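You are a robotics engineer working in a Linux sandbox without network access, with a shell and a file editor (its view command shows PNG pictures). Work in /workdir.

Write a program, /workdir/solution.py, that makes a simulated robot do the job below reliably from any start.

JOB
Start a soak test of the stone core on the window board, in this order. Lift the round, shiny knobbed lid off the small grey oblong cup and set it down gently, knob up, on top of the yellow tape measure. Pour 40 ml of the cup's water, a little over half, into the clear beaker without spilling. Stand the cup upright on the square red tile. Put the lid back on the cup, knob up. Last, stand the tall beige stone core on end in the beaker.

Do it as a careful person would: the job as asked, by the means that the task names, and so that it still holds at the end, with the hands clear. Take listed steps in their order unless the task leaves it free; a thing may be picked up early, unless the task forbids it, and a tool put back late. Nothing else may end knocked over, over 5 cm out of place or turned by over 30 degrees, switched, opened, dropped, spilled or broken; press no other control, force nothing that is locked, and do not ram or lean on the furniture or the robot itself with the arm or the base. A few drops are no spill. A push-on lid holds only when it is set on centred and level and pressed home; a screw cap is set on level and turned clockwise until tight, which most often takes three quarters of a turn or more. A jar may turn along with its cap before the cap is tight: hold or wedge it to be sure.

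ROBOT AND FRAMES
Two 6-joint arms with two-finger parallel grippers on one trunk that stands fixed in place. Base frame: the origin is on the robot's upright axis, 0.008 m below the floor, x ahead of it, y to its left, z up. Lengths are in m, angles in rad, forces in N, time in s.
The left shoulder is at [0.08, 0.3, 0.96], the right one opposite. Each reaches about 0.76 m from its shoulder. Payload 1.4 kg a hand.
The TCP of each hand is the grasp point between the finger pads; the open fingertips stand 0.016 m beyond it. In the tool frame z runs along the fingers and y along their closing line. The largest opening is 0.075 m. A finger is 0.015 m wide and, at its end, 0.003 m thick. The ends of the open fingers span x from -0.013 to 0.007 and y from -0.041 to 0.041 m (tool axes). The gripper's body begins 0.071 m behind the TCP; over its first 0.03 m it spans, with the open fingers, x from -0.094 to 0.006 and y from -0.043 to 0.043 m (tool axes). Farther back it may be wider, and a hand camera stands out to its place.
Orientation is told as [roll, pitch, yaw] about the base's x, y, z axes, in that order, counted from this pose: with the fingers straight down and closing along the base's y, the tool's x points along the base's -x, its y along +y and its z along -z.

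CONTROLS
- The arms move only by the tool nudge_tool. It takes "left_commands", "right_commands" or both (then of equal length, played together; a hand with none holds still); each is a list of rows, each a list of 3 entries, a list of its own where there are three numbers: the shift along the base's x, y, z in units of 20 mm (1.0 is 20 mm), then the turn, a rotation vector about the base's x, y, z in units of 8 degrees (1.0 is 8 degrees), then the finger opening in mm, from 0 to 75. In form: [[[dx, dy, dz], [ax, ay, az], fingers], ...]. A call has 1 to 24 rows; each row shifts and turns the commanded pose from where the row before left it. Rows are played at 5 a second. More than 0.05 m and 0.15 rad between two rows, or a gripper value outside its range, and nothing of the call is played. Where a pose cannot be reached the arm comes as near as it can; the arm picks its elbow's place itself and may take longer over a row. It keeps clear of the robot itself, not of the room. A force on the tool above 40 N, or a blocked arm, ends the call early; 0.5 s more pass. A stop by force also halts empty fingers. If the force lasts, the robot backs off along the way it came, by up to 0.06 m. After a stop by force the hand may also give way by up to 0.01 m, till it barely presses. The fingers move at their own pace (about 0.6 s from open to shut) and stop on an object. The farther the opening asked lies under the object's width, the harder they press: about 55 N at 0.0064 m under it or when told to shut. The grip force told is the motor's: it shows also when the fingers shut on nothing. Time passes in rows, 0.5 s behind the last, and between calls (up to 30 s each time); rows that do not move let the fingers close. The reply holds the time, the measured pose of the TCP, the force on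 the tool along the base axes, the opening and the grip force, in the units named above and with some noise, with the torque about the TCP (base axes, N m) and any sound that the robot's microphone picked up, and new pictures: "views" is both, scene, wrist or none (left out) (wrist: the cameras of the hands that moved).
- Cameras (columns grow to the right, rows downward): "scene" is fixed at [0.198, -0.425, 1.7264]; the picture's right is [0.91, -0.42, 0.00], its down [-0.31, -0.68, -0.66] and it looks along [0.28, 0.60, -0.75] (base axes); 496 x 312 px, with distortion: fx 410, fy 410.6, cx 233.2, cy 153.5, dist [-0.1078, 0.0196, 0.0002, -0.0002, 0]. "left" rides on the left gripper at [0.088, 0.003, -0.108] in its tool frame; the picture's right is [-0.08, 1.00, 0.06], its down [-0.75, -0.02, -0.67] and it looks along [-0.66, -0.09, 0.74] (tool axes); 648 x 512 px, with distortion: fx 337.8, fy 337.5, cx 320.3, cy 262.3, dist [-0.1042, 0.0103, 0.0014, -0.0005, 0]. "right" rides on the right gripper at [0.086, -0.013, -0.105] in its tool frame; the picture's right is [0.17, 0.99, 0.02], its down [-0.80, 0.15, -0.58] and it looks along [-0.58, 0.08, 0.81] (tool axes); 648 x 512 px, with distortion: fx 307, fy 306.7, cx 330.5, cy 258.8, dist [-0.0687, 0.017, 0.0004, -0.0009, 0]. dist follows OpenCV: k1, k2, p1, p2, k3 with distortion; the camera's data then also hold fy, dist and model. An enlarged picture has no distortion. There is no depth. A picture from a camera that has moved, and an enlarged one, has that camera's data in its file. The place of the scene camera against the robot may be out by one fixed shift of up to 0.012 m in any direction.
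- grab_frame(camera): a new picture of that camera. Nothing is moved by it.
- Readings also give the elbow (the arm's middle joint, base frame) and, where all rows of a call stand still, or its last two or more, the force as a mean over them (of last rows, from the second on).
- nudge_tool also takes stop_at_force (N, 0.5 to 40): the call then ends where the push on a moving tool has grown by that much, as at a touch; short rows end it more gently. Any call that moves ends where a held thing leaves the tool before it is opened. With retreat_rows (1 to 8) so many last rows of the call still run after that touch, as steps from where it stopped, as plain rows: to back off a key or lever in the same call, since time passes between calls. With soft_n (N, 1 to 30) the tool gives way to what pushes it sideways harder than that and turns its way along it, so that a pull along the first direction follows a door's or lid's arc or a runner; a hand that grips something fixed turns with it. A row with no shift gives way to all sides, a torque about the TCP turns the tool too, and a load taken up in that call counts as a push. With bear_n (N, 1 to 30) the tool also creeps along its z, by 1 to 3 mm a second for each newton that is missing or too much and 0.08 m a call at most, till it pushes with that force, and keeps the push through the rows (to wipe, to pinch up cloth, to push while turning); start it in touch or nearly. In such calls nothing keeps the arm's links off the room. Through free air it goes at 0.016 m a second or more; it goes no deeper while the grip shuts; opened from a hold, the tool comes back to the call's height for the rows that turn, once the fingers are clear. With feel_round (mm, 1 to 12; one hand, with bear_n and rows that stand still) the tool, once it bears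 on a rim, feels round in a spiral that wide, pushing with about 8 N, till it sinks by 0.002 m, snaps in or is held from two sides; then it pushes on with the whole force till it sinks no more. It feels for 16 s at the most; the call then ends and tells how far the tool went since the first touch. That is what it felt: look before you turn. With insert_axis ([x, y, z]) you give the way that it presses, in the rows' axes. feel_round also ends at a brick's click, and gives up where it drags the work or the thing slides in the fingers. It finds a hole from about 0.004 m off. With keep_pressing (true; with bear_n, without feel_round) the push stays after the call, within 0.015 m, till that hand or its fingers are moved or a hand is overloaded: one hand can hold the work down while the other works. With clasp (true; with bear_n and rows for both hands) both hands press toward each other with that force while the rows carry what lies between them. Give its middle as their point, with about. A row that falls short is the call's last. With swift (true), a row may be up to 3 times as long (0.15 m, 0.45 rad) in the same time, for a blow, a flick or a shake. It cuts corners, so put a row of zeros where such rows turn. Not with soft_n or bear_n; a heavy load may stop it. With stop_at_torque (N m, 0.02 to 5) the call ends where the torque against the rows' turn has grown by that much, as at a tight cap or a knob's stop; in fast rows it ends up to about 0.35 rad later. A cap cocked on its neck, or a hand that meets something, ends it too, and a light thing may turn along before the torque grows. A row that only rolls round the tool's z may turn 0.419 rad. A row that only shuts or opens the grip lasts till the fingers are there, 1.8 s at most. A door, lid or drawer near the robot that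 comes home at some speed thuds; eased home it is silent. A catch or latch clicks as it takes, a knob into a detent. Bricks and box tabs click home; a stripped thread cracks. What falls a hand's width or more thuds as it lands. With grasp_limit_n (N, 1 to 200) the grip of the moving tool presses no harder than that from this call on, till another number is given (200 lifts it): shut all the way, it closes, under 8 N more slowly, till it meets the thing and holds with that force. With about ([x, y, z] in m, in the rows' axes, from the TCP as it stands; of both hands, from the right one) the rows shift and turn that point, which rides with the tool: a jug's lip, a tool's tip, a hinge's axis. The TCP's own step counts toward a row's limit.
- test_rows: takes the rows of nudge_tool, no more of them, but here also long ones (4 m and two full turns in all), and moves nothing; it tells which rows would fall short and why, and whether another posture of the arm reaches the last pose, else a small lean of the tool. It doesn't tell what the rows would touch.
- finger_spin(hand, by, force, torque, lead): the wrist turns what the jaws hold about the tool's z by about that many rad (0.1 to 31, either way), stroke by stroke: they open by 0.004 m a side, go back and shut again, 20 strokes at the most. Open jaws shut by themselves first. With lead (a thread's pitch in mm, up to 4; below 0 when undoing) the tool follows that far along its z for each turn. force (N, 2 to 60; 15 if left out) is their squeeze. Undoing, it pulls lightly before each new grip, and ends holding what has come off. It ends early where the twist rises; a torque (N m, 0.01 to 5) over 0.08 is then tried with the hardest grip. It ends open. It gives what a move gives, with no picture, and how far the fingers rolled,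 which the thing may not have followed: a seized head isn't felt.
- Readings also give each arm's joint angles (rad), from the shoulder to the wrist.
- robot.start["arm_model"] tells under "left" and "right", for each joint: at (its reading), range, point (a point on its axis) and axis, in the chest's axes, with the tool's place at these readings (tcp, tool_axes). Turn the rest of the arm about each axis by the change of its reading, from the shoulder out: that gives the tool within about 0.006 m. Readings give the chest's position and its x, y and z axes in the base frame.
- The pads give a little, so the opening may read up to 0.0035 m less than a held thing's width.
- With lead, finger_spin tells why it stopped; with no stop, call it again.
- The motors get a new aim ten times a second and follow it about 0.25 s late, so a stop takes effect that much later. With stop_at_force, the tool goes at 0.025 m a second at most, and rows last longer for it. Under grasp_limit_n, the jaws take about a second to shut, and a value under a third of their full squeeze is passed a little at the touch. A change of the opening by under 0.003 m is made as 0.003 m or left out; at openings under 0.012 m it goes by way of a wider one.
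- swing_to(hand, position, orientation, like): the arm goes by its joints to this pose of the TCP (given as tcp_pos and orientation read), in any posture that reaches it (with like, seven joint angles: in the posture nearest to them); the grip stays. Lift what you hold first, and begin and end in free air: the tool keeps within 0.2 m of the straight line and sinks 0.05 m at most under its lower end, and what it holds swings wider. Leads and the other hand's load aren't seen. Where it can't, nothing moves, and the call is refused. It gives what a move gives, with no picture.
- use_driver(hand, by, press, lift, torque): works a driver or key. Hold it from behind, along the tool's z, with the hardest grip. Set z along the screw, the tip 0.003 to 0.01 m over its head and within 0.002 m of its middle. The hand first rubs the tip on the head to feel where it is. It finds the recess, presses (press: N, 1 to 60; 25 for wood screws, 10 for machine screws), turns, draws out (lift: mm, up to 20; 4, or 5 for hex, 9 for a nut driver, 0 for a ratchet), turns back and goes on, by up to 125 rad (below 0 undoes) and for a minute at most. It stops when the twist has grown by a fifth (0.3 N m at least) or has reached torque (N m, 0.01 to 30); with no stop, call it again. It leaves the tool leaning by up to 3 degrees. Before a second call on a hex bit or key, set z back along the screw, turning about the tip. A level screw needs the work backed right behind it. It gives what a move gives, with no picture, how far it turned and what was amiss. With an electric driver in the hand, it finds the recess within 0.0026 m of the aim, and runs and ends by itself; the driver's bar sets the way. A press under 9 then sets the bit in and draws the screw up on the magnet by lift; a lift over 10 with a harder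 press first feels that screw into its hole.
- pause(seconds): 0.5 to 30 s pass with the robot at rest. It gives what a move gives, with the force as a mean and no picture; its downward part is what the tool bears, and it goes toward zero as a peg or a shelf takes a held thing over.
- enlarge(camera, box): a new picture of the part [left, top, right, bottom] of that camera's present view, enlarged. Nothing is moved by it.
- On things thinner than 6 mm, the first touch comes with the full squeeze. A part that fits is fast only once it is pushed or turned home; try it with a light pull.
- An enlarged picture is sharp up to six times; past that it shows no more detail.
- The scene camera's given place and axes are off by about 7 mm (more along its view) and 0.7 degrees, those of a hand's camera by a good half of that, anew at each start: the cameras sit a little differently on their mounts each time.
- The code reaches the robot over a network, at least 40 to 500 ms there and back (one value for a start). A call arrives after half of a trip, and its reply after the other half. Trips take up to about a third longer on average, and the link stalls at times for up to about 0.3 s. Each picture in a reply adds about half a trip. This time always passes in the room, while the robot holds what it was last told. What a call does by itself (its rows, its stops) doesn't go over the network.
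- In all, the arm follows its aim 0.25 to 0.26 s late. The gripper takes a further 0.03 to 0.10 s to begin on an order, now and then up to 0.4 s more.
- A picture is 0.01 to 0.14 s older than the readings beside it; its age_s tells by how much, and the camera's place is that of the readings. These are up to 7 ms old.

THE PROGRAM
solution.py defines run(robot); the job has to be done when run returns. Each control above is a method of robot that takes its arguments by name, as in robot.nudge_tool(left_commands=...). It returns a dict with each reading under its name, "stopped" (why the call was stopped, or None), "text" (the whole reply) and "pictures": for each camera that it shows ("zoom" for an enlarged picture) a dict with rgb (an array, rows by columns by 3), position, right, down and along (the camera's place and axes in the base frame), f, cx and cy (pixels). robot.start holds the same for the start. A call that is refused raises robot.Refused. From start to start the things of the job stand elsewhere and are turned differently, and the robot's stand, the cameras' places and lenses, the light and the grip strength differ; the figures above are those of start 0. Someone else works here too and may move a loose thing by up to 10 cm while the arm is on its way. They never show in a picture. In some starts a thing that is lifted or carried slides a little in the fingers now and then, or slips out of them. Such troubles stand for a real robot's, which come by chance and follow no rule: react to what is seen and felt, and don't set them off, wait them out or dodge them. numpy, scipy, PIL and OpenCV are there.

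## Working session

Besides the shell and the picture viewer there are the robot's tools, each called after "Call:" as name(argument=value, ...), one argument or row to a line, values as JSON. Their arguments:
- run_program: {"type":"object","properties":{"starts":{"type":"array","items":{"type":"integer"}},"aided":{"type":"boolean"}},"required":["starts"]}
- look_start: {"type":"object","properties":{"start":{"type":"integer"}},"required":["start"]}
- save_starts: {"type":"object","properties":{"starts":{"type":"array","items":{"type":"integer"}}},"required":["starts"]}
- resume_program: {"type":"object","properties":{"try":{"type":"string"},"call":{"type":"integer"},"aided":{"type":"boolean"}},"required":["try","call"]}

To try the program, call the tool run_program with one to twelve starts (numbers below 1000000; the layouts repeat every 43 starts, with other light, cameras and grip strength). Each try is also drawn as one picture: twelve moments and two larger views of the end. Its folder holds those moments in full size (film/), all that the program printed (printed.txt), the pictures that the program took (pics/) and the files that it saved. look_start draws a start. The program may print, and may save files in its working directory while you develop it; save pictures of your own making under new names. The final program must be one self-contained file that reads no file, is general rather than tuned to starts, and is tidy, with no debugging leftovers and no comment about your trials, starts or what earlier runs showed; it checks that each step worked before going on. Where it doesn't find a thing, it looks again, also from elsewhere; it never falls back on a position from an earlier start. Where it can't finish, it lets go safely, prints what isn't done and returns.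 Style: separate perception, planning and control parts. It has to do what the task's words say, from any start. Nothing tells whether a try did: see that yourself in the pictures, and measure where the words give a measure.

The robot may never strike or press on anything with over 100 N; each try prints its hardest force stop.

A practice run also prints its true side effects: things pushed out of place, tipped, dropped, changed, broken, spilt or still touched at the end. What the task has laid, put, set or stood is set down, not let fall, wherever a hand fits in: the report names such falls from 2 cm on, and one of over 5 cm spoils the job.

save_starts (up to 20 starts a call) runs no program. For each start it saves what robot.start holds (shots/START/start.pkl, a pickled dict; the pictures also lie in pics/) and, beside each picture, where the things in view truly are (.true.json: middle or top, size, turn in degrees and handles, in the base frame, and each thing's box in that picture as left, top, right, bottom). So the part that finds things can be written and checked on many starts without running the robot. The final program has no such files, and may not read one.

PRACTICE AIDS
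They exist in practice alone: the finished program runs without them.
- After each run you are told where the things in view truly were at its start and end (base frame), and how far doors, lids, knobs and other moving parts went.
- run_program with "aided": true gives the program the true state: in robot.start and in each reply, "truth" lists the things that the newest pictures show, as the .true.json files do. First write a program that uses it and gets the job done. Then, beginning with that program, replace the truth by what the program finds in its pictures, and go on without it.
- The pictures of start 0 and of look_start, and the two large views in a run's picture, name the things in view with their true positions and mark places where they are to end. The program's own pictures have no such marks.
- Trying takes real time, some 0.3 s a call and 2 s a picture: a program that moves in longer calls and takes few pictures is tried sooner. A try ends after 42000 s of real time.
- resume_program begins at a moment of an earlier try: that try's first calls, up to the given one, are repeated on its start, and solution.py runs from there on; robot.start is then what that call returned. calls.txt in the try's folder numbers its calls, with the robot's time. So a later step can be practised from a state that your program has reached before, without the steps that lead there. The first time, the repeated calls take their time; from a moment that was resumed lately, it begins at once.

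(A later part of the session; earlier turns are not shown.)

View /workdir/runs/038_start520/film.png

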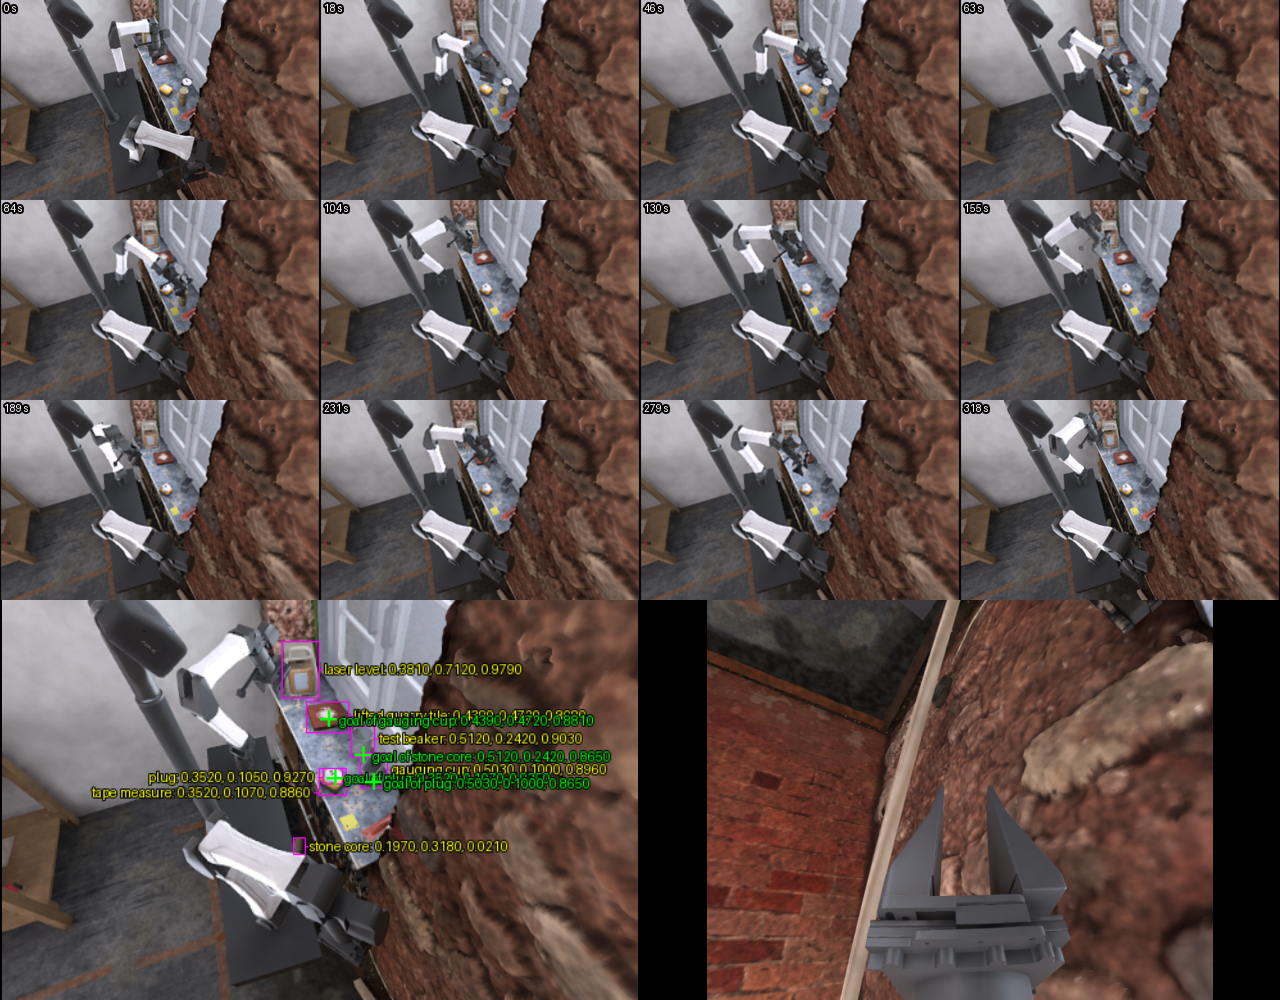

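```bash
cd /workdir && cat src/50_planning.py
```

```text
# ======================================================================================
# Planning
# ======================================================================================

SPINS = pose(rotation=about(2, np.arange(0, 360, 10) * DEG))
STAND_OFF, LIFT = 0.07, 0.025
NO_CARGO = np.zeros((0, 3))
# How far the water stands under the cup's lip before and after a pour, and how high over it
# when a very small pour and a whole dose are cut off.
FREEBOARD, LAST_HEADS = 0.005, (0.0027, 0.0038)


def backed(tools, distance=STAND_OFF):
    """Tool poses drawn back along their fingers, and a little up where these lie level."""
    return shifted(tools, -distance * np.minimum(tools[..., :3, 2], [1, 1, -0.4]))


def raised(frames, rise, base):
    """A thing's poses lifted. High up at arm's length it leans toward the arm, to stay in reach."""
    out = (frames[..., :3, 3] - base) * [1, 1, 0]
    reach = norm(out, axis=-1, keepdims=True)
    angle = max(rise - LIFT, 0) * np.interp(reach, (0.68, 0.73), (0, 2))
    return pose(frames[..., :3, 3] + rise * UP,
                turn(angle * np.cross(out / reach, UP)) @ frames[..., :3, :3])


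def cheapest(options):
    return min(options, key=lambda option: option.cost)


def same_poses(thing):
    """The poses in which a thing looks just as it stands."""
    return thing.pose @ SPINS[::1 if thing.shape.round else len(SPINS) // 2]


def turned_like(thing, frame):
    """Of the poses in which a thing looks as it stands, the one that is turned like a frame."""
    frames = same_poses(thing)
    return frames[(frames[:, :3, 0] @ frame[:3, 0]).argmax()]


def squared(grip, grasp):
    """A thing's pose in the tool frame, once the fingers have shut on it near a grasp."""
    off = grip @ grasp
    return pose(off[:3, 3] * [1, 0, 1], about(1, np.arctan2(-off[2, 0], off[0, 0]))) @ inv(grasp)


@dataclass
class Grasps:
    """The tool's poses in a thing's frame, and their costs, for gripping a width with a force."""
    tools: np.ndarray
    costs: np.ndarray
    width: float
    force: float

    @property
    def opening(self):
        """How wide the fingers open for them."""
        return self.width + 0.014

    @classmethod
    def by_knob(cls):
        pitch = np.arange(20, 81, 5)
        tools = backed(pose(0.022 * UP, aimed(pitch * DEG, 0)), 0.009)
        return cls(tools, ((pitch - 35) / 20)**2, 0.019, 40)

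    @classmethod
    def across_cup(cls):
        pitch, offset, height = grid(np.arange(10, 81, 10), [-0.02, -0.003, 0.014], [0.056, 0.064])
        lever = offset - (0.071 - height) * np.tan(pitch * DEG)
        costs = ((pitch - 40) / 50)**2 + (lever / 0.025)**2 + 50 * (height - 0.056)
        return cls(pose(np.c_[offset, 0 * offset, height], aimed(pitch * DEG, 0)), costs, 0.06, 45)

    @classmethod
    def by_cup_wall(cls):
        """For moving the cup out of a place where the hand has no room around it."""
        pitch, heading, end = grid([30, 40, 50], [0, np.pi], [0, 1])
        walls = pose(rotation=about(2, end * np.pi / 2)) @ pose(
            [0, 0.0282, 0.068] + np.outer(end, [0, 0.02, 0]), about(0, -HOLLOW.SLOPE))
        tools = walls @ pose(rotation=aimed(pitch * DEG, heading))
        return cls(tools, 4 + ((pitch - 35) / 30)**2, 0.003, 45)

    @classmethod
    def across_core(cls):
        pitch, height = grid(np.arange(30, 91, 10), [0.116, 0.128])
        costs = ((pitch - 50) / 50)**2 + (height - 0.116) / 0.04
        return cls(pose(np.outer(height, UP), aimed(pitch * DEG, 0)), costs, 0.056, 60)


GRASPS = {LID: [Grasps.by_knob()], CORE: [Grasps.across_core()],
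          CUP: [Grasps.across_cup(), Grasps.by_cup_wall()]}


def pouring(beaker, side, heading, veer, tilt):
    """The cup's poses with its lip over the beaker: well clear of the rim, and close to pour.

    It is tilted toward a side of its own, which points to a heading; that veers as it tilts.
    """
    side, heading, tilt = np.broadcast_arrays(side, heading + veer * (1 - tilt), tilt)
    rotation = about(2, heading) @ about(1, tilt) @ about(2, -side)
    lip = HOLLOW.rim[(about(2, side)[..., 0] @ HOLLOW.rim.T).argmax(-1)]
    frames = pose(beaker.top + 0.007 * about(2, heading)[..., 0], rotation) @ pose(-lip)
    points = apply(frames, np.linspace(lip, lip * [0.93, 0.88, 0], 12, axis=-2)) - beaker.top
    outside = np.maximum(norm(points[..., :2], axis=-1) - 0.045, 0)
    gap = np.interp(tilt / DEG, (20, 35, 43), (0.024, 0.018, 0.009))
    return shifted(frames, UP * (gap - (points[..., 2] + outside).min(-1))[..., None])


def pouring_tilts(volume, keep, side):
    """The cup's tilt in each row of a pour: from the brink to full flow, a while there, back."""
    ready, done = (HOLLOW.tilt_for(water, side, -FREEBOARD) for water in (volume, keep))
    flowing = HOLLOW.tilt_for(keep, side, np.interp(volume - keep, (0, DOSE), LAST_HEADS))
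    return np.interp(range(25), [0, 12, 20, 24], [ready, flowing, flowing, done])


@dataclass
class Hold:
    """A thing's pose, the tool's pose in the thing's frame, and what that choice costs."""
    frame: np.ndarray
    grasp: np.ndarray
    cost: float


class Planner:
    """Weighs poses and ways for a hand and its cargo, among all but the thing that it handles."""

    def __init__(self, arm, scene, thing, opening, cargo=NO_CARGO):
        self.linkage, self.blocks = arm.errors.linkage, arm.blocks
        self.board, self.laden = scene.board, len(cargo) > 0
        column = self.linkage.base + np.r_[ring(-0.3, 0.06, count=12), ring(0.1, 0.06, count=12)]
        self.obstacles = [*scene.obstacles(thing), *map(Solid, (arm.neighbour, DECK, column))]
        stalk = np.linspace(arm.mount[:3, 3], MOTOR.mean(0), 5)
        self.points = np.vstack([*both_fingers(np.r_[FINGER, skin(FINGER, 0.03)], opening),
                                 skin(PALM, 0.04), MOTOR, stalk, apply(arm.mount, CAMERA), cargo])
        self.radii = np.r_[np.zeros(len(self.points) + len(KNUCKLE)), [ARM_RADIUS] * 4]

    def _clearance(self, tools, joints):
        _, places, axes = self.linkage.forward(joints)
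        _, elbow, wrist, swivel = np.moveaxis(places, -2, 0)
        x, y = axes[..., 4, :], axes[..., 3, :]
        knuckle = apply(pose(swivel, np.stack([x, y, np.cross(x, y)], -1)), KNUCKLE)
        links = np.stack([swivel, wrist, (3 * wrist + elbow) / 4, (wrist + elbow) / 2], -2)
        points = np.float32(np.concatenate([apply(tools, self.points), knuckle, links], -2))
        return np.stack([(solid.distance(points, 0.08) - self.radii).min(-1)
                         for solid in self.obstacles], -1)

    def _overhangs(self, tools):
        """Whether the cargo would miss the board if it fell."""
        return self.laden & ~self.board.covers(tools[..., :3, 3], 0.04)

    def _blocked(self, joints):
        """How often the arm got into trouble near each path."""
        return sum((norm(joints - block, axis=-1) < 0.25).any(-1) for block in self.blocks)

    def costs(self, paths, extra=0.0, most=12):
        """What each path costs in closeness to joint limits and obstacles; inf if it won't do.

        Only the most promising paths are tested for obstacles, more only if none of these do.
        """
        joints, spare = self.linkage.inverse(paths)
        spare = spare.min(-1)
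        strain = np.where(spare > 0.02, extra + (0.08 / np.maximum(spare, 0.02))**2, np.inf)
        strain += 0.1 * (joints[..., 4:]**2).sum(-1).mean(-1) + 5 * self._blocked(joints)
        costs, order = np.full(len(paths), np.inf), np.argsort(strain)[:np.isfinite(strain).sum()]
        for first in range(0, len(order), most):
            some = order[first:first + most]
            if strain[some[0]] > costs.min() - 0.5 * first / most:
                break
            room = self._clearance(paths[some], joints[some]).min(-2)
            crowding = ((0.016 / np.maximum(room, 0.004))**2 - 0.16).sum(-1)
            costs[some] = np.where(room.min(-1) > 0.004, strain[some] + crowding, np.inf)
        return costs

    def allows(self, path):
        """Whether a path is just about within reach and clear."""
        joints, spare = self.linkage.inverse(path)
        return spare.min() > 0 and self._clearance(path, joints).min() > 0.001

    def hold(self, frames, choices, extra=0.0, rise=LIFT):
        """The best of a thing's poses and of its grasps, for taking it up or setting it down."""
        tools, above = ((each[:, None] @ choices).reshape(-1, 4, 4)
                        for each in (frames, raised(frames, rise, self.linkage.base)))
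        stations = [backed(tools), backed(tools, STAND_OFF / 2), tools, above]
        costs = self.costs(np.stack(stations, 1), np.tile(extra, len(frames)))
        frame, grasp = divmod(costs.argmin(), len(choices))
        return Hold(frames[frame], choices[grasp], costs.min())

    def pour(self, beaker, grasp):
        """The side, heading and veer for pouring with a grasp, and the cost."""
        ways = np.column_stack(grid(np.array([-70, -58, -45, -32, 32, 45, 58, 70]) * DEG,
                                    np.arange(0, 360, 20) * DEG, [-0.7, 0, 0.7]))
        frames = pouring(beaker, *ways.T[..., None], np.array([0, 20, 35, 45, 55, 69]) * DEG)
        off_corner = abs(abs(ways[:, 0]) - 45 * DEG)
        costs = self.costs(frames @ grasp, off_corner + 3 * (off_corner > 20 * DEG))
        return ways[costs.argmin()], costs.min()

    def route(self, start, goal):
        """A clear path: direct, or lifted, drawn in and turned into line with the arm."""
        reach = max(norm((end[:3, 3] - self.linkage.base)[:2]) for end in (start, goal))
        radii = {0.17, *(max(reach - pull, 0.21) for pull in (0, 0.05, 0.12, 0.22, 1))}
        paths = np.array([self._detour(start, goal, *how) for how in product(
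            (-1, 0, 0.03, 0.06, 0.1, 0.15), radii, (0, 0.7))])
        steps = norm(np.diff(paths[..., :3, 3], axis=1, prepend=paths[:, :1, :3, 3]), axis=2)
        joints, spares = self.linkage.inverse(paths)
        efforts = ((steps * (1 + self._overhangs(paths))).sum(1) + self._blocked(joints)
                   + 0.05 * abs(np.diff(joints, axis=1)).sum((1, 2)))
        efforts[spares.min(1) < min(0.02, *spares[0, [0, -1]]) - 0.01] = np.inf
        best, least = None, np.inf
        for k in np.argsort(efforts):
            if efforts[k] >= least:
                break
            room = self._clearance(paths[k], joints[k])
            cost = efforts[k] + self._risk(room, steps[k].cumsum()[:, None])
            if cost < least:
                best, least = paths[k], cost
        if best is None:
            raise Trouble("there is no clear way for the hand")
        return best

    def _detour(self, start, goal, lift, radius, ease):
        def drawn_in(end):
            out = (end[:3, 3] - base) * [1, 1, 0]
            shift = UP * max(height - end[2, 3], 0) + out * min(radius / norm(out) - 1, 0)
            return nudged(end, np.r_[shift, UP * ease * np.arcsin(end[:3, 1] @ out / norm(out))])

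        base, height = self.linkage.base, max(start[2, 3], goal[2, 3]) + lift
        first, second = drawn_in(start), drawn_in(goal)
        return np.vstack([line(start, first, count=8), arc(first, second, base),
                          line(second, goal, count=8)])

    @staticmethod
    def _risk(room, run):
        """A path has to have room, less so near its ends if these are tight."""
        wanted = np.minimum(np.minimum(room[0] + run / 5, room[-1] + (run[-1] - run) / 5), 0.027)
        if (room < np.minimum(np.minimum(room[0], room[-1]) - 0.004, 0.005)).any():
            return np.inf
        return (np.maximum(wanted - room, 0).max(0)**2).sum() / 0.02**2

    def outlook(self, tools, shown, near):
        """Of poses that show these shares of something, a good one close to a pose."""
        away = step_between(near, tools)
        extra = (8 * norm(away[:, :3], axis=1) + norm(away[:, 3:], axis=1) + self._overhangs(tools)
                 + np.interp(shown, [0.3, 0.6, 1], [15, 1.6, 0], left=np.inf))
        costs = self.costs(tools[:, None], extra / 3)
        if np.isinf(costs.min()):
            raise NoOutlook("there is no place to look from")
        return tools[costs.argmin()]


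def viewpoints(arm, target, laden):
    """Tool poses with a target before the camera.

    A laden hand tilts no more than it has to. An empty one may roll, to look down on far things.
    """
    headings = bearing(target - arm.errors.linkage.base) + np.arange(-45, 46, 15) * DEG
    if laden:
        rotation = arm.aim[:3, :3] @ about(1, max(115 * DEG - lean(arm.aim), 0))
        rotations = about(2, headings + np.pi / 2 - bearing(rotation[:, 1])) @ rotation
    else:
        rotations = aimed(*grid(np.arange(10, 51, 8) * DEG, headings[1::2], [0, -1.5, 1.5]))
    spots = grid([0.07, 0.04, 0.01, -0.03], np.linspace(-0.1, 0.1, 5), np.arange(0.03, 0.32, 0.04))
    return (pose(target, rotations)[:, None] @ pose(-np.column_stack(spots))).reshape(-1, 4, 4)


@dataclass
class Place:
    """Where a thing is to stand: on a base, or without one at a spot of the board."""
    base: Thing = None
    spot: np.ndarray = None
    inside: bool = False

    @property
    def point(self):
        """The middle of it; on a tile at arm's length, a little nearer."""
        if self.base is None:
            return self.spot[:3, 3]
        if self.base.shape is TILE:
            return self.base.top - [np.interp(self.base.top[0], (0.74, 0.8), (0, 0.02)), 0, 0]
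        return self.base.foot + BEAKER_FLOOR * UP if self.inside else self.base.top

    @property
    def rise(self):
        """How high over it a thing has to arrive."""
        return 0.11 if self.inside else LIFT

    def holds(self, thing):
        """Whether a thing stands there, well within the edges of the base."""
        if self.base is None:
            return norm(thing.foot - self.point) < 0.02
        off = abs((thing.foot - self.point) @ self.base.pose[:3, :3])
        leeways = {CUP: (0.008, 0.0045), TILE: (0.02, 0.02), BEAKER: (0.025, 0.025)}
        leeway = leeways.get(self.base.shape, (0.011, 0.011))
        return not thing.missing and (off < (*leeway, 0.006)).all()

    def frames(self, thing):
        """The poses that a thing may have there."""
        if self.base is None:
            return same_poses(replace(thing, pose=self.spot))
        return pose(self.point) @ SPINS


@dataclass
class Move:
    """An arm takes a thing with a hold, which is one of some grasps, to bring it to a place."""
    arm: object
    thing: Thing
    grasps: Grasps
    hold: Hold
    place: Place
    cost: float


class Tactics:
    """Chooses the arm and the grasp for a task, and a move that makes way for it if need be."""

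    SECOND_ARM, DETOUR = 1.0, 3.0
    # How the cup may be turned at a free spot, counted from pointing away from the robot.
    FEW_YAWS, MANY_YAWS = (-0.6, 0, 0.6), np.arange(-75, 76, 15) * DEG

    def __init__(self, scene, arms):
        self.scene, self.arms, self.yaws = scene, arms, self.FEW_YAWS

    def next_move(self, thing, place, pour=False):
        """The move that brings a thing to a place, or the one that has to come before it."""
        for self.yaws in (self.FEW_YAWS, self.MANY_YAWS):
            move = self._best_move(thing, place, pour)
            if np.isfinite(move.cost):
                return move
        raise NoPlan(f"no hand can bring the {thing.name} to its place")

    def parking(self, hand):
        """A free spot close by where a hand can set down what it holds."""
        def cost(place, crowding):
            hold = planner.hold(place.frames(thing), inv(hand.grip)[None])
            return hold.cost + crowding + 10 * norm(place.point - thing.foot)

        thing = hand.held
        planner = self._planner(hand, thing, hand.grasps)
        spots = self._free_spots(thing)
        if not spots:
            raise Trouble(f"there is no free spot for the {thing.name}")
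        return min(spots, key=lambda spot: cost(*spot))[0]

    def _best_move(self, thing, place, pour):
        core = self.scene.core
        uses = {arm: self._uses(arm, thing, place, pour) + k * self.SECOND_ARM
                for k, arm in enumerate(self.arms)}
        fair = min(costs.min() for costs in uses.values()) + self.DETOUR + 1
        best = self._first_move(thing, place, uses, fair)
        if best.cost > fair + self.DETOUR and thing is not core:
            with core.supposed(shifted(core.pose, -UP)):
                freed = self._first_move(thing, place, uses, fair)

            def afterwards():
                planner, hold = self._planner(freed.arm, thing, freed.grasps), freed.hold
                if norm(core.foot - freed.place.point) < 0.1:
                    return np.inf
                return freed.cost + planner.hold(hold.frame[None], hold.grasp[None]).cost

            if freed.cost + self.DETOUR < best.cost:
                best = cheapest([best, *self._detours(core, afterwards)])
        return best

    def _first_move(self, thing, place, uses, fair):
        """The thing goes to its place at once if that costs little, else maybe by a free spot."""
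        def direct():
            frames = same_poses(thing)
            holds = {arm: self._planner(arm, thing, grasps).hold(frames, grasps.tools, use)
                     for arm, use in uses.items()}
            return cheapest(Move(arm, thing, grasps, hold, place, hold.cost)
                            for arm, hold in holds.items())

        grasps = GRASPS[thing.shape][0]
        move = direct()
        if move.cost < fair:
            return move
        return cheapest([move, *self._detours(thing, lambda: direct().cost)])

    def _planner(self, arm, thing, grasps, cargo=NO_CARGO):
        return Planner(arm, self.scene, thing, grasps.opening, cargo)

    def _each_grasp(self, arm, thing, grasps, frames, rise=LIFT):
        planner = self._planner(arm, thing, grasps)
        return [planner.hold(frames, tool[None], cost, rise)
                for tool, cost in zip(grasps.tools, grasps.costs)]

    def _uses(self, arm, thing, place, pour):
        """What each grasp costs once the thing is in the hand."""
        grasps = GRASPS[thing.shape][0]
        holds = self._each_grasp(arm, thing, grasps, place.frames(thing), place.rise)
        for hold in holds:
            if pour and np.isfinite(hold.cost):
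                cargo = apply(inv(hold.grasp), thing.shape.skin)
                planner = self._planner(arm, thing, grasps, cargo)
                hold.cost += planner.pour(self.scene.beaker, hold.grasp)[1]
        return np.array([hold.cost for hold in holds])

    def _detours(self, thing, afterwards):
        """Moves of a thing to free spots, each with the cost of what follows."""
        spots = []
        for place, crowding in self._free_spots(thing):
            with thing.supposed(place.spot):
                spots.append((place, self.DETOUR + crowding + afterwards()))
        for arm, grasps in product(self.arms, GRASPS[thing.shape]):
            planner = self._planner(arm, thing, grasps)
            takes = self._each_grasp(arm, thing, grasps, same_poses(thing))
            for place, later in spots:
                costs = [take.cost + later for take in takes]
                put = planner.hold(place.frames(thing), grasps.tools, costs)
                hold = next(take for take in takes if np.array_equal(take.grasp, put.grasp))
                yield Move(arm, thing, grasps, hold, place, put.cost)

    def _free_spots(self, thing):
        """Places on the bare board between the job's things, and how crowded each one is."""
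        board = self.scene.board
        ends = [apply(inv(board.frame), each.foot)[1] for each in self.scene.things]
        own = np.clip(apply(inv(board.frame), thing.foot), [0.07, 0, 0], [0.2, 1, 0])
        others = grid(np.arange(0.07, 0.22, 0.02), np.arange(min(ends) + 0.05, max(ends), 0.02), 0)
        points = apply(board.frame, np.r_[[own], np.column_stack(others)])
        radius = norm(thing.shape.corners[:, :2], axis=1).max()
        room = np.min([solid.distance(points + 0.015 * UP, 0.12)
                       for solid in self.scene.obstacles(thing)[1:]], 0) - radius
        free = (room > 0.012) & board.covers(points, 0.055)
        chosen = [0] if free[0] else []
        for k in np.argsort(-room + 0.05 * norm(points - thing.foot, axis=1)):
            if free[k] and all(norm(points[k] - points[j]) > 0.05 for j in chosen):
                chosen.append(k)
        headings = bearing(points - np.mean([arm.errors.linkage.base for arm in self.arms], 0))
        return [(Place(spot=pose(points[k], about(2, headings[k] + yaw))), (0.02 / room[k])**2)
                for k in chosen[:14] for yaw in ([0] if thing.shape.round else self.yaws)]
```

```bash
cd /workdir && cat src/70_arm.py src/75_hand.py
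```

```text
# ======================================================================================
# Control: one arm
# ======================================================================================

BRISK, STEADY, SLOW, GENTLE = 0.18, 0.12, 0.06, 0.02
ROW_TIME = 0.2


class Arm:
    """Moves a hand to true poses, in spite of its soft joints and their friction.

    Its neighbour is the room that the other arm takes up meanwhile.
    """

    # How far each joint sags under a load (rad per N m), and rests short of its command: always
    # (rad), and besides by a share of its sag.
    SOFTNESS = np.array([0.0125] * 3 + [0.1] * 3)
    LAG = np.array([0.004, 0.007, 0.008, 0.006, 0.0055, 0.004])
    DRAG = np.array([0, 0.12, 0.16, 0.05, 0.05, 0])
    LEVERS = np.array([0.2, 0.2, 0.2, 0.15, 0.15, 0.15])

    def __init__(self, robot, side):
        self.robot, self.side = robot, side
        self.errors = ArmErrors(Linkage(robot.start, side))
        self.neighbour = AT_REST * [1, -1 if side == "left" else 1, 1]
        self.opening, self.load, self.lost = WIDE_OPEN, 0.0, False
        self.way, self.trim, self.blocks = np.zeros(6), np.zeros(6), []
        self._read(robot.start)
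        self.command = self.aim = self.posture.tool
        self.mount = inv(self.posture.tool) @ camera_pose(robot.start["pictures"][side])
        self.view = View(robot.start["pictures"][side], self.errors, self.posture)

    @property
    def tool(self):
        """The tool's true pose."""
        return self.errors.true_tool(self.posture)

    def picture(self):
        """A new view from the hand's camera."""
        picture = self.robot.grab_frame(camera=self.side)["pictures"][self.side]
        self._note(camera_pose(picture) @ inv(self.mount), self.posture.opening)
        self.view = View(picture, self.errors, self.posture)
        return self.view

    def close_up(self, points):
        """An enlarged view of the part of the last picture that shows some points."""
        pixels = self.view.project(points)
        corners = np.clip([pixels.min(0) - 10, pixels.max(0) + 10], 0, self.view.lens.size - 1)
        reply = self.robot.enlarge(camera=self.side, box=corners.astype(int).ravel().tolist())
        return View(reply["pictures"]["zoom"], self.errors, self.posture)

    def follow(self, path, speed):
        """Move along true tool poses, setting off and arriving softly."""
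        path = np.r_[line(self.aim, path[0])[:-1], path]
        joints, steps = self._joints(path), step_between(path[:-1], path[1:])
        effort = np.max([norm(steps[:, :3], axis=1), 0.25 * norm(steps[:, 3:], axis=1),
                         (self.LEVERS * abs(np.diff(joints, axis=0))).max(1)], axis=0)
        run = np.r_[0, np.cumsum(effort + 1e-9)]
        rows = np.arange(int(np.ceil(run[-1] / speed / ROW_TIME)) + 2)
        pace = np.minimum(np.minimum(rows + 1, len(rows) - rows - 0.5), 3)
        marks = run[-1] * np.cumsum(pace) / pace.sum()
        self._play(np.column_stack([np.interp(marks, run, each) for each in joints.T]))

    def move(self, goal, speed=SLOW):
        """Move straight to a true tool pose."""
        self.follow(goal[None], speed)

    def swing(self, goal):
        """Swing round the arm's base to a true tool pose."""
        self.follow(arc(self.aim, goal, self.errors.linkage.base), BRISK)

    def fold(self, goal):
        """Make the hand narrow and draw it straight in, till only a swing parts it from a pose."""
        base = self.errors.linkage.base
        self.set_fingers(0.03)
        if self.aim[0, 3] > goal[0, 3] + 0.08:
            self.move(shifted(self.aim, [-0.04, 0, 0.01]))
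        angle = bearing(self.aim[:3, 3] - base) - bearing(goal[:3, 3] - base)
        self.move(swung(goal, base, angle), BRISK)

    def settle(self, goal, tolerance, point=(0, 0, 0)):
        """Work a point of the tool to where it belongs at a pose close by."""
        if norm(self.tool[:3, 3] - self.aim[:3, 3]) > 0.014:
            raise Trouble(f"something holds up the {self.side} hand")
        wanted = self._joints(goal)
        for _ in range(5):
            if norm(apply(self.tool, point) - apply(goal, point)) < tolerance:
                return
            miss = wanted - self._joints(self.tool)
            turning = (miss * self.way < 0) & (abs(miss) > 0.002)
            moved = wanted - self._joints(self.aim)
            self.trim = self.trim + np.where(turning, 0.3, 0.9) * (miss - moved)
            self.way, self.aim = np.where(turning, np.sign(miss), self.way), goal
            self._play([wanted])

    def set_fingers(self, opening, **options):
        """Open or shut the fingers, and wait for them."""
        self.opening = opening
        self._send(self._holding_command()[None], **options)

    def bear(self, load):
        """Take up a load (kg) on the spot, or hand it over."""
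        loads = np.linspace(self.load, load, 2 + int(abs(load - self.load) / 0.2))[1:]
        self.load = load
        self._play([self._joints(self.aim)] * len(loads), loads)

    def weigh(self):
        """Work out the load from how far the joints give."""
        joints = self.posture.joints
        given = joints - self.errors.nominal.inverse(self.command)[0] + self.LAG * self.way
        sag = self._sag(joints) - self.DRAG * abs(self._sag(joints)) * self.way
        self.load = max(given @ sag / (sag @ sag), 0)

    def shun(self):
        """Have later plans keep away from the present posture, if they can."""
        self.blocks.append(self.posture.joints)

    def _sag(self, joints):
        return self.SOFTNESS * self.errors.nominal.torques(joints, 1.0, np.zeros(4))

    def _joints(self, tools):
        return self.errors.linkage.inverse(tools)[0]

    def _read(self, reply):
        rotation = Rotation.from_euler("xyz", reply[self.side + "_orientation"]).as_matrix()
        self._note(pose(reply[self.side + "_tcp_pos"], rotation @ FINGERS_DOWN),
                   reply[self.side + "_opening"])

    def _note(self, tool, opening):
        joints = self.errors.nominal.inverse(tool)[0]
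        self.posture = Posture(tool, joints, opening, self.load, self.way)

    def _play(self, joints, loads=()):
        """Go through true joint angles, one set to a row."""
        commands, last = [], self._joints(self.aim)
        for angles, load in zip_longest(joints, loads, fillvalue=self.load):
            self.way = np.clip(self.way + (angles - last) / 0.002, -1, 1)
            self.trim, last = self.trim * np.exp(-norm(angles - last) / 0.3), angles
            sag = load * self._sag(angles)
            commands.append(angles - self.errors.offsets(angles, load, self.way) - sag
                            + (self.LAG + self.DRAG * abs(sag)) * self.way + self.trim)
        self.aim = self.errors.linkage.forward(last)[0]
        self._send(self.errors.nominal.forward(np.array(commands))[0])

    def _send(self, commands, **options):
        rows = []
        for step in step_between(np.r_[[self.command], commands[:-1]], commands):
            parts = 1 + int(max(norm(step[:3]) / 0.049, norm(step[3:]) / 0.147))
            rows += parts * [[(step[:3] / parts / 0.02).tolist(),
                              (step[3:] / parts / (8 * DEG)).tolist(), 1000 * self.opening]]
        self.command = commands[-1]
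        for first in range(0, len(rows), 24):
            reply = self.robot.nudge_tool(
                **{self.side + "_commands": rows[first:first + 24]}, **options)
            self._read(reply)
            self._check(reply)

    def _check(self, reply):
        """If a call was cut short, take up the arm's present pose as its aim."""
        stopped = reply["stopped"]
        if stopped or "out of reach" in reply["text"]:
            self.command = self.posture.tool if stopped else self._holding_command()
            self.aim, self.trim = self.tool, np.zeros(6)
            self.lost = "left the tool" in (stopped or "")
            if not self.lost:
                self.shun()
            raise Trouble(f"the {self.side} arm stopped: {stopped or 'a pose was out of reach'}")

    def _holding_command(self):
        joints = self.posture.joints
        return self.errors.nominal.forward(joints - self.load * self._sag(joints))[0]
# ======================================================================================
# Control: looking, taking, pouring and setting down
# ======================================================================================

def expect(thing, before):
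    """Make sure that a thing still stands where it was."""
    if thing.missing or norm(thing.foot - before[:3, 3]) > 0.012:
        raise Trouble(f"the {thing.name} isn't where it was")


class Hand(Arm):
    """An arm at work on the board.

    The grip is the held thing's pose in the tool frame; slid is how far that has changed.
    """

    MOST_SLIDE, CALM_WATER = 0.012, 0.55

    def __init__(self, robot, side):
        super().__init__(robot, side)
        self.scene = self.held = self.grasps = self.grip = None
        self.slid, self.tours = 0.0, 0

    def planner(self, laden=True):
        cargo = apply(self.grip, self.held.shape.skin) if self.held and laden else NO_CARGO
        opening = max(self.opening, self.posture.opening)
        return Planner(self, self.scene, self.held, opening, cargo)

    def go(self, goal):
        """Go to a pose round whatever is in the way."""
        if norm(step_between(self.aim, goal)) > 1e-3:
            self.follow(self.planner().route(self.aim, goal), STEADY if self.held else BRISK)

    def look(self):
        """Take a picture and learn from it; gives the things that it showed."""
        view = self.picture()
        self._feel_grip()
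        if self.held:
            grip = seat(view, self.held.shape, self.grip, self.scene.screens(self.held))
            if grip is None:
                self.slid += self.MOST_SLIDE
            else:
                self.slid += norm((inv(grip) - inv(self.grip))[:3, 3])
                self.grip = grip
            self.held.pose = view.tool @ self.grip
        return self.scene.update(view, self.held)

    def _feel_grip(self):
        thing = self.held
        if thing and (self.lost or self.posture.opening < self.grasps.width - 0.012):
            thing.pose, thing.missing = self.tool @ self.grip, True
            thing.foot[2] = self.scene.board.height
            self.held, self.load, self.lost = None, 0.0, False
            raise Trouble(f"the {thing.name} slipped out of the fingers")

    def _expect_firm(self):
        if self.slid >= self.MOST_SLIDE:
            raise BadGrip(f"the {self.held.name} has slid in the fingers")

    def face(self, thing, near, suits=None):
        """Go where the camera shows a thing, close to a pose; suits may rule out camera places."""
        tools = np.r_[[near], viewpoints(self, thing.middle, bool(self.held))]
        camera = self.view.carried_to(np.eye(4))
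        cargo = self.held.solids(self.grip) if self.held else []
        points = apply(thing.pose, thing.shape.corners)
        seen, eyes = camera.sees(apply(inv(tools), points), cargo), apply(tools, camera.eye)
        lifted = np.broadcast_to(points + 0.003 * UP, (*seen.shape, 3))
        for solid in self.scene.screens(thing, self.held, self.scene.lid):
            seen &= ~solid.hides(eyes[:, None], lifted)
        shown = seen.mean(1) * (suits(eyes) if suits else 1)
        for eye in thing.poor_eyes:
            shown *= np.where(norm(eyes - eye, axis=1) < 0.05, 0.5, 1)
        self.go(self.planner().outlook(tools, shown, near))

    def inspect(self, thing, near):
        """Look whether a thing still stands where it is thought to; from above, if unladen."""
        def suits(eyes):
            return 1 - 0.55 * depth_doubt(eyes, thing.foot)

        before = thing.pose
        self.face(thing, near, None if self.held else suits)
        if thing not in self.look():
            thing.missing = True
        expect(thing, before)

    def search(self, thing, points):
        """Look for a missing thing at each of the points, each time from a new place."""
        for point in points:
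            if thing.missing:
                thing.poor_eyes.append(self.view.eye)
                with suppress(Trouble):
                    self.face(replace(thing, pose=pose(point), shape=SEARCHED), self.aim,
                              lambda eyes: self.scene.overlooks(eyes - 0.02 * UP, thing))
                    self.look()
        if thing.missing:
            raise (BadGrip if self.held else Trouble)(f"the {thing.name} can't be found")

    def measure_water(self, least=0.0):
        """Look into the standing cup; gives the volume of its water, once that lies calm."""
        cup, low = self.scene.cup, HOLLOW.waterline(0.008)

        def suits(eyes):
            shown = HOLLOW.shows(apply(inv(cup.pose), eyes)[:, None], low).mean(1)
            return np.minimum(shown / 0.35, 1)

        before = cup.pose
        self.face(cup, self.aim, suits)
        self.look()
        expect(cup, before)
        for _ in range(3):
            volume, clarity = gauge(self.close_up(apply(cup.pose, cup.shape.corners)), cup)
            if clarity > self.CALM_WATER:
                break
            self.robot.pause(seconds=2)
        if volume <= least or clarity < self.CALM_WATER - 0.1 * len(cup.poor_eyes):
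            cup.poor_eyes.append(self.view.eye)
            raise Trouble("the water in the cup doesn't show, or there is too little of it")
        return volume

    def take(self, move):
        """Grasp a thing and lift it."""
        thing, hold, self.grasps = move.thing, move.hold, move.grasps

        def goal():
            return turned_like(thing, hold.frame) @ hold.grasp

        self.opening = self.grasps.opening
        self.go(backed(goal()))
        if thing not in self.look() and not thing.missing:
            self.inspect(thing, self.aim)
            self.go(backed(goal()))
        expect(thing, hold.frame)
        approach = line(backed(goal(), STAND_OFF - 0.015), shifted(goal(), 0.001 * UP))
        if not Planner(self, self.scene, thing, self.opening).allows(approach):
            raise Trouble(f"there is no room for the hand at the {thing.name}")
        self.follow(approach, SLOW)
        self.look()
        expect(thing, hold.frame)
        self.settle(goal(), 0.0025)
        self.set_fingers(0.0, grasp_limit_n=self.grasps.force)
        if abs(self.posture.opening - self.grasps.width) > 0.005:
            raise Trouble(f"the fingers missed the {thing.name}")
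        self.grip = squared(inv(self.tool) @ turned_like(thing, hold.frame), hold.grasp)
        self.held, self.slid, self.lost = thing, 0.0, False
        self._lift(high=move.place.base is not None)

    def _lift(self, high):
        thing, origin = self.held, Place(spot=self.held.pose)
        self.bear(thing.mass)
        self.move(shifted(self.aim, LIFT * UP))
        self.weigh()
        self.look()
        if high and self.slid < self.MOST_SLIDE:
            self._rise()
            self.look()
        if self.slid >= self.MOST_SLIDE:
            self.put(origin)
            raise Trouble(f"the {thing.name} slid in the fingers")

    def _rise(self):
        """Lift the held thing straight up to the height at which it is carried."""
        low = self.scene.beaker.top[2] + 0.02 - (self.aim @ self.grip)[2, 3]
        self._toward(shifted(self.aim, max(low, 0) * UP))

    def _toward(self, goal):
        """Move straight toward a pose, as far as the arm reaches."""
        path = line(self.aim, goal)
        within_reach = np.cumprod(self.errors.linkage.inverse(path[1:])[1] > 0.03).sum()
        self.follow(path[:1 + within_reach], SLOW)

    def _expect_clear(self, cost, task):
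        """Make sure that a task with the held thing can be done."""
        if np.isinf(cost):
            lost_sight = any(thing.missing for thing in self.scene.things)
            raise (Trouble if lost_sight else BadGrip)(f"the hand has no room to {task}")

    def put(self, place):
        """Set the held thing down softly, let go, and make sure that it stands there."""
        thing, base = self.held, place.base
        hold = self.planner(False).hold(place.frames(thing), inv(self.grip)[None], rise=place.rise)
        self._expect_clear(hold.cost, f"set the {thing.name} down")

        def goal(rise):
            frame = pose(place.point, hold.frame[:3, :3])
            return raised(frame, rise, self.errors.linkage.base) @ inv(self.grip)

        if base:
            with suppress(NoOutlook):
                self.inspect(base, goal(place.rise + 0.015))
        self.go(goal(place.rise))
        for rise in (0.105, 0.065, 0.008) if place.inside else (0.007,):
            before = base and base.pose
            self.move(goal(rise))
            self.look()
            if base:
                expect(base, before)
                self.settle(goal(rise), 0.002, self.grip[:3, 3])
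        self.move(goal(-0.003), GENTLE)
        self.let_go()
        self.inspect(thing, self.aim)
        if not place.holds(thing):
            raise Trouble(f"the {thing.name} doesn't stand well in its place")

    def let_go(self):
        """Hand the weight over to what is underneath, open the fingers and draw them back."""
        thing, self.held = self.held, None
        self.bear(0.0)
        thing.pose = self.tool @ self.grip
        self.set_fingers(self.grasps.opening)
        self.move(backed(self.aim))

    def back_off(self):
        """After trouble, get clear of the things nearby."""
        with suppress(Trouble):
            self._feel_grip()
        if self.held:
            self._rise()
        else:
            if not self.opening:
                self.set_fingers(self.grasps.opening)
            self._toward(backed(self.aim))

    def pour(self, water, keep):
        """Tilt the cup over the beaker, so that it keeps only so much of its water.

        A slow trickle would run down the cup's outside, so the stream is cut off while it's full.
        """
        beaker = self.scene.beaker
        way, cost = self.planner().pour(beaker, inv(self.grip))
        self._expect_clear(cost, "tilt the cup over the beaker")

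        def tools(tilts):
            return pouring(beaker, *way, tilts) @ inv(self.grip)

        self.inspect(beaker, tools(0))
        self._expect_firm()
        self.go(tools(0))
        before, tilts = beaker.pose, pouring_tilts(water.left, keep, way[0])
        approach = np.linspace(0, tilts[0], 12)
        try:
            self.follow(tools(approach), STEADY)
            self.look()
            expect(beaker, before)
            self._expect_firm()
            self.settle(tools(tilts[0]), 0.004)
            water.left = None
            self._play(self._joints(tools(tilts[1:])))
        finally:
            if self.held and not self.lost:
                nearest = norm(step_between(self.aim, tools(approach)), axis=1).argmin()
                self.follow(tools(approach[nearest::-1]), STEADY)
```

```bash
cd /workdir && python3 - <<'E'
import json, numpy as np
from PIL import Image, ImageDraw
names=['052','055','057','062','069','071']
W=Image.new('RGB',(3*520,2*411))
for k,n in enumerate(names):
    j=json.load(open(f'runs/038_start520/pics/{n}_left.json'))
    print(n,{a:(np.round(j[a],3).tolist() if isinstance(j[a],(list,float)) else j[a]) for a in j if a in('position','along','time_s')})
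    im=Image.open(f'runs/038_start520/pics/{n}_left.png').convert('RGB').resize((520,411))
    ImageDraw.Draw(im).text((5,5),n,fill='yellow')
    W.paste(im,(k%3*520,k//3*411))
W.save('tmp/a.png')
E
```

```text
052 {'position': [0.204, 0.202, 1.022], 'along': [0.812, -0.466, -0.35]}
055 {'position': [0.278, 0.082, 1.026], 'along': [0.856, -0.488, -0.172]}
057 {'position': [0.324, 0.056, 0.982], 'along': [0.861, -0.479, -0.171]}
062 {'position': [0.325, 0.056, 1.005], 'along': [0.859, -0.484, -0.169]}
069 {'position': [0.146, 0.3, 1.125], 'along': [0.944, -0.054, -0.325]}
071 {'position': [0.19, 0.31, 1.095], 'along': [0.946, 0.052, -0.322]}
```

View /workdir/tmp/a.png

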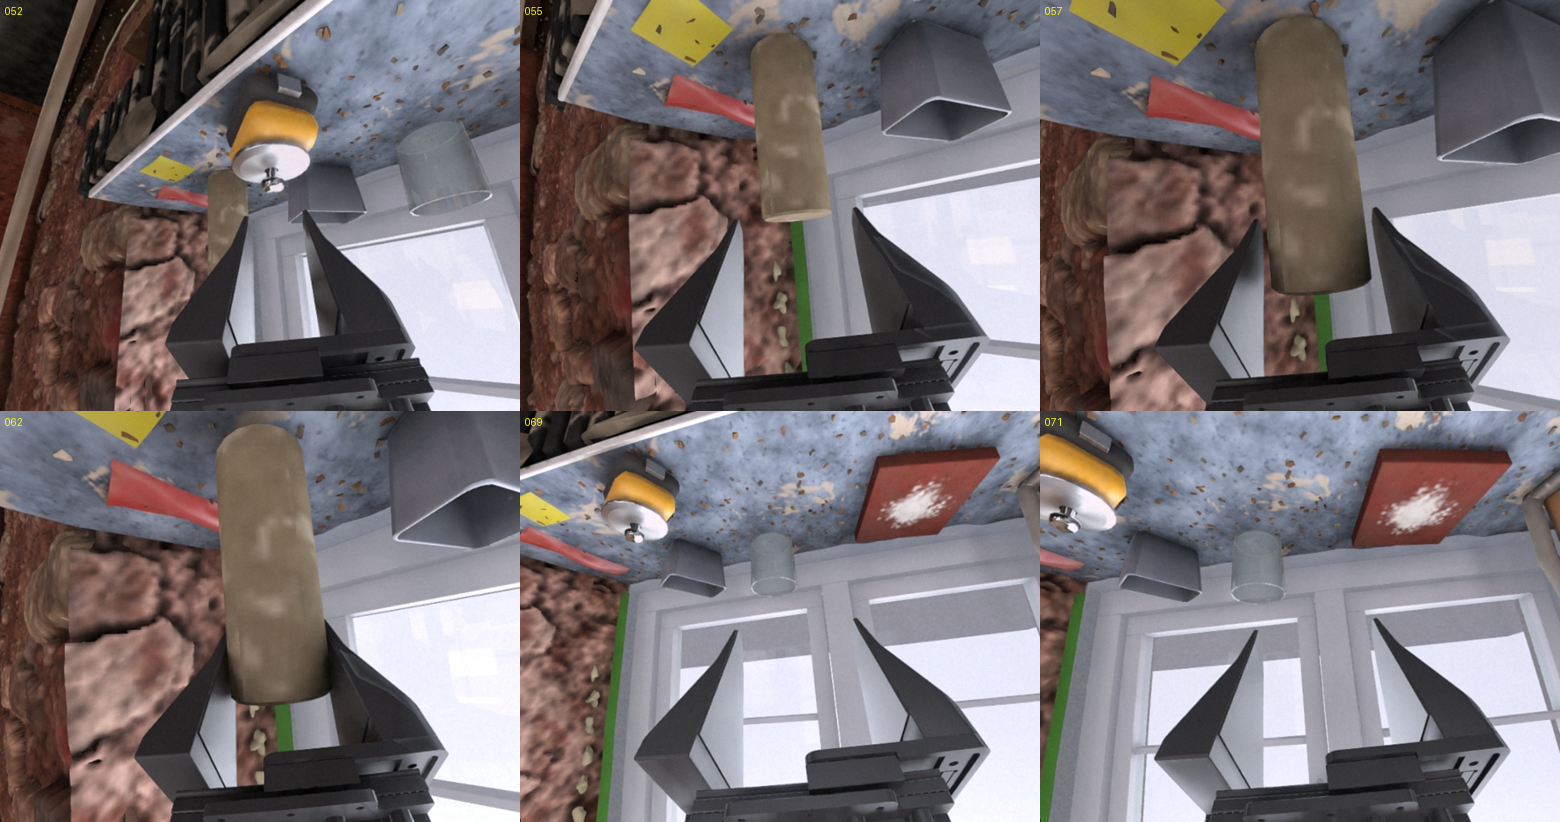

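```bash
cd /workdir && cat src/90_job.py
```

```text
# ======================================================================================
# The job
# ======================================================================================

def station(x, y, z, pitch, heading, roll=0):
    """A tool pose, with its angles in degrees."""
    return pose([x, y, z], aimed(pitch * DEG, heading * DEG, roll * DEG))


# Where the hands rest, and the poses from which each first looks over the board.
RESTS = {"left": station(0.23, 0.43, 1.06, 25, 41), "right": station(0.2, -0.45, 1.06, 25, -51)}
TOURS = {
    "left": [station(0.30, 0.30, 1.08, 25, -5, -10), station(0.34, 0.18, 1.07, 30, -65, -60),
             station(0.39, 0.26, 1.17, 40, -5, -80), station(0.30, 0.20, 1.07, 30, 20, -30),
             station(0.25, 0.13, 1.14, 35, -25, -20), station(0.37, 0.09, 1.08, 40, 20, 70),
             station(0.30, 0.28, 1.07, 30, 40, 70), station(0.38, 0.04, 1.08, 30, -40, 80)],
    "right": [station(0.22, -0.16, 1.1, 28, 45), station(0.34, -0.02, 1.1, 30, 25, -40),
              station(0.33, 0.0, 1.15, 36, 60, 10), station(0.36, -0.08, 1.09, 30, 75, 60)]}


@dataclass
class Water:
    """The cup's water at first and now; None where it has yet to be measured."""
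    full: float = None
    left: float = None


class Job:
    """The steps in their order. A step that goes wrong is taken up again from how things stand."""

    TRIES = 8
    SHORTFALL = 3 * ML

    def __init__(self, robot):
        self.left, self.right = self.hands = [Hand(robot, side) for side in ("left", "right")]
        self.hand, self.scene, self.water, self.rests = self.left, None, Water(), dict(RESTS)
        self.mishaps = (Trouble, robot.Refused, ValueError)

    def run(self):
        steps = [(self.survey, "find the things"),
                 (self.lid_aside, "set the lid on the tape measure"),
                 (self.dose, "pour 40 ml into the beaker and stand the cup on the tile"),
                 (self.lid_back, "put the lid back on the cup"),
                 (self.core_in, "stand the core in the beaker"),
                 (self.confirm, "check that all still stands in its place")]
        while steps and self.attempt(steps[0][0]):
            print("Done:", steps.pop(0)[1])
        self.attempt(self.withdraw)
        for _, words in steps:
            print("NOT done:", words)

    def attempt(self, step):
        for earlier in range(self.TRIES):
            try:
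                step()
                return True
            except self.mishaps as trouble:
                print("Trouble:", trouble)
                if earlier >= 2:
                    self.hand.shun()
                remedies = {BadGrip: self.set_aside, NoPlan: self.look_over}
                with suppress(*self.mishaps):
                    remedies.get(type(trouble), self.hand.back_off)()
        return False

    def survey(self):
        """Bring the hands up clear of the board, and look over it with the left one."""
        self.right.fold(RESTS["right"])
        if self.left.aim[2, 3] < 1:
            self.left.move(station(0.29, 0.3, 1.06, 18, 0), BRISK)
        views = self.tour(self.left)
        self.scene = self.left.scene = Scene(Board(views, 0.85))
        self.left.aim = self.left.tool
        self.scene.discover(views)
        for view in views[::3]:
            self.scene.board.align(view, self.scene.screens())
        self.stow_right()
        self.search()

    def stow_right(self):
        """Swing the right arm as far out of the left one's way as the wall lets it."""
        angles = np.arange(0, 81, 10) * DEG
        swings = swung(np.eye(4), self.right.errors.nominal.base, angles)
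        planner = Planner(self.right, self.scene, None, WIDE_OPEN)
        costs = planner.costs(swings[:, None] @ RESTS["right"], angles)
        if np.isinf(costs.min()):
            raise Trouble("there is no room for the right arm")
        self.rests["right"] = swings[costs.argmin()] @ RESTS["right"]
        self.left.neighbour = apply(swings[costs.argmin()], AT_REST * [1, -1, 1])
        self.right.swing(self.rests["right"])

    def lid_aside(self):
        self.bring(self.scene.lid, Place(self.scene.tape))

    def dose(self):
        """Pour, stand the cup on the tile, and check by the water that is left in it."""
        water = self.water
        pour = water.full is None or water.left is not None
        self.bring(self.scene.cup, Place(self.scene.tile), pour)
        water.left = self.measure_water()
        print(f"Poured {(water.full - water.left) / ML:.1f} ml of {water.full / ML:.1f} ml.")
        if water.full - water.left < DOSE - self.SHORTFALL:
            raise Trouble("too little water was poured")

    def lid_back(self):
        self.bring(self.scene.lid, Place(self.scene.cup))

    def core_in(self):
        self.bring(self.scene.core, Place(self.scene.beaker, inside=True))

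    def confirm(self):
        """Look at the cup once more, and put right what has been moved meanwhile."""
        cup, on_tile = self.scene.cup, Place(self.scene.tile)
        self.search()
        if not self.hand.held:
            self.use(self.left)
            self.hand.inspect(cup, self.hand.aim)
        if not on_tile.holds(cup):
            self.lid_aside()
            self.bring(cup, on_tile)
        self.lid_back()
        self.core_in()

    def bring(self, thing, place, pour=False):
        """Move a thing to its place, after any moves that have to make way for that."""
        self.search()
        for _ in range(4):
            if self.hand.held is not thing:
                self.set_aside()
                if place.holds(thing) and not pour:
                    return
                move = self.plan(thing, place, pour)
                if move.place is place and pour and self.water.full is None:
                    self.water.full = self.water.left = self.measure_water(1.3 * DOSE)
                self.use(move.arm)
                self.hand.take(move)
                if move.place is not place:
                    self.hand.put(move.place)
                    continue
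            if pour:
                if self.water.full is None or self.hand.grasps is not GRASPS[CUP][0]:
                    raise BadGrip("the cup wasn't taken up for pouring")
                self.hand.pour(self.water, self.water.full - DOSE)
            self.hand.put(place)
            return
        raise Trouble(f"the {thing.name} can't be got at")

    def plan(self, thing, place, pour):
        """The next move; it is planned anew if its hand first has to get its bearings."""
        move = Tactics(self.scene, self.hands).next_move(thing, place, pour)
        if move.arm.scene is None:
            self.use(move.arm)
            return self.plan(thing, place, pour)
        return move

    def measure_water(self, least=0.0):
        """The water in the cup, as this hand sees it, or else the other one."""
        with suppress(NoOutlook):
            return self.hand.measure_water(least)
        self.use(self.right if self.hand is self.left else self.left)
        return self.hand.measure_water(least)

    def set_aside(self):
        """Set down what the hand holds, on a free spot."""
        if self.hand.held:
            self.hand.put(Tactics(self.scene, self.hands).parking(self.hand))

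    def use(self, hand):
        """Let the other hand rest, and get this one ready."""
        if hand is not self.hand:
            self.rest()
            self.hand = hand
        if hand.scene is None:
            views = self.tour(hand)
            screens = self.scene.screens()
            if not any(self.scene.board.align(view, screens, 80) for view in views):
                raise Trouble(f"the {hand.side} hand's camera doesn't show the board")
            for reach, view in product((25, 8), views):
                self.scene.board.align(view, screens, reach)
            hand.scene, hand.aim = self.scene, hand.tool

    @staticmethod
    def tour(hand):
        """Views of the board from all round; those of a repeated tour are from other places."""
        views, base = [], hand.errors.nominal.base
        inward = hand.tours % 3 * -4 * DEG * np.sign(base[1])
        hand.opening, hand.tours = WIDE_OPEN, hand.tours + 1
        for goal in TOURS[hand.side]:
            hand.swing(swung(goal, base, inward))
            views.append(hand.picture())
        calibrate_mount(views)
        return views

    def look_over(self):
        """Look at each thing once more."""
        self.use(self.left)
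        for thing in self.scene.things:
            with suppress(Trouble):
                self.hand.inspect(thing, self.hand.aim)

    def search(self):
        """Look for missing things: at their last place, and then ever farther from it."""
        board = self.scene.board
        spots = apply(board.frame, np.column_stack(grid(0.13, np.arange(0.2, 0.8, 0.11), 0)))
        for thing in self.scene.things:
            if thing.missing:
                self.use(self.hand if self.hand.held else self.left)
                points = np.r_[[[*thing.foot[:2], board.height]],
                               spots[np.argsort(norm(spots - thing.foot, axis=1))]]
                self.hand.search(thing, points[board.covers(points)])

    def rest(self):
        if self.hand.scene:
            self.hand.go(self.rests[self.hand.side])
        else:
            self.hand.swing(self.rests[self.hand.side])

    def withdraw(self):
        """Empty the hand and get it clear; failing that, take things to be where last seen."""
        try:
            self.set_aside()
            self.rest()
        except Trouble:
            for thing in self.scene.things if self.scene else []:
                thing.missing = False
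            raise


def run(robot):
    Job(robot).run()
```

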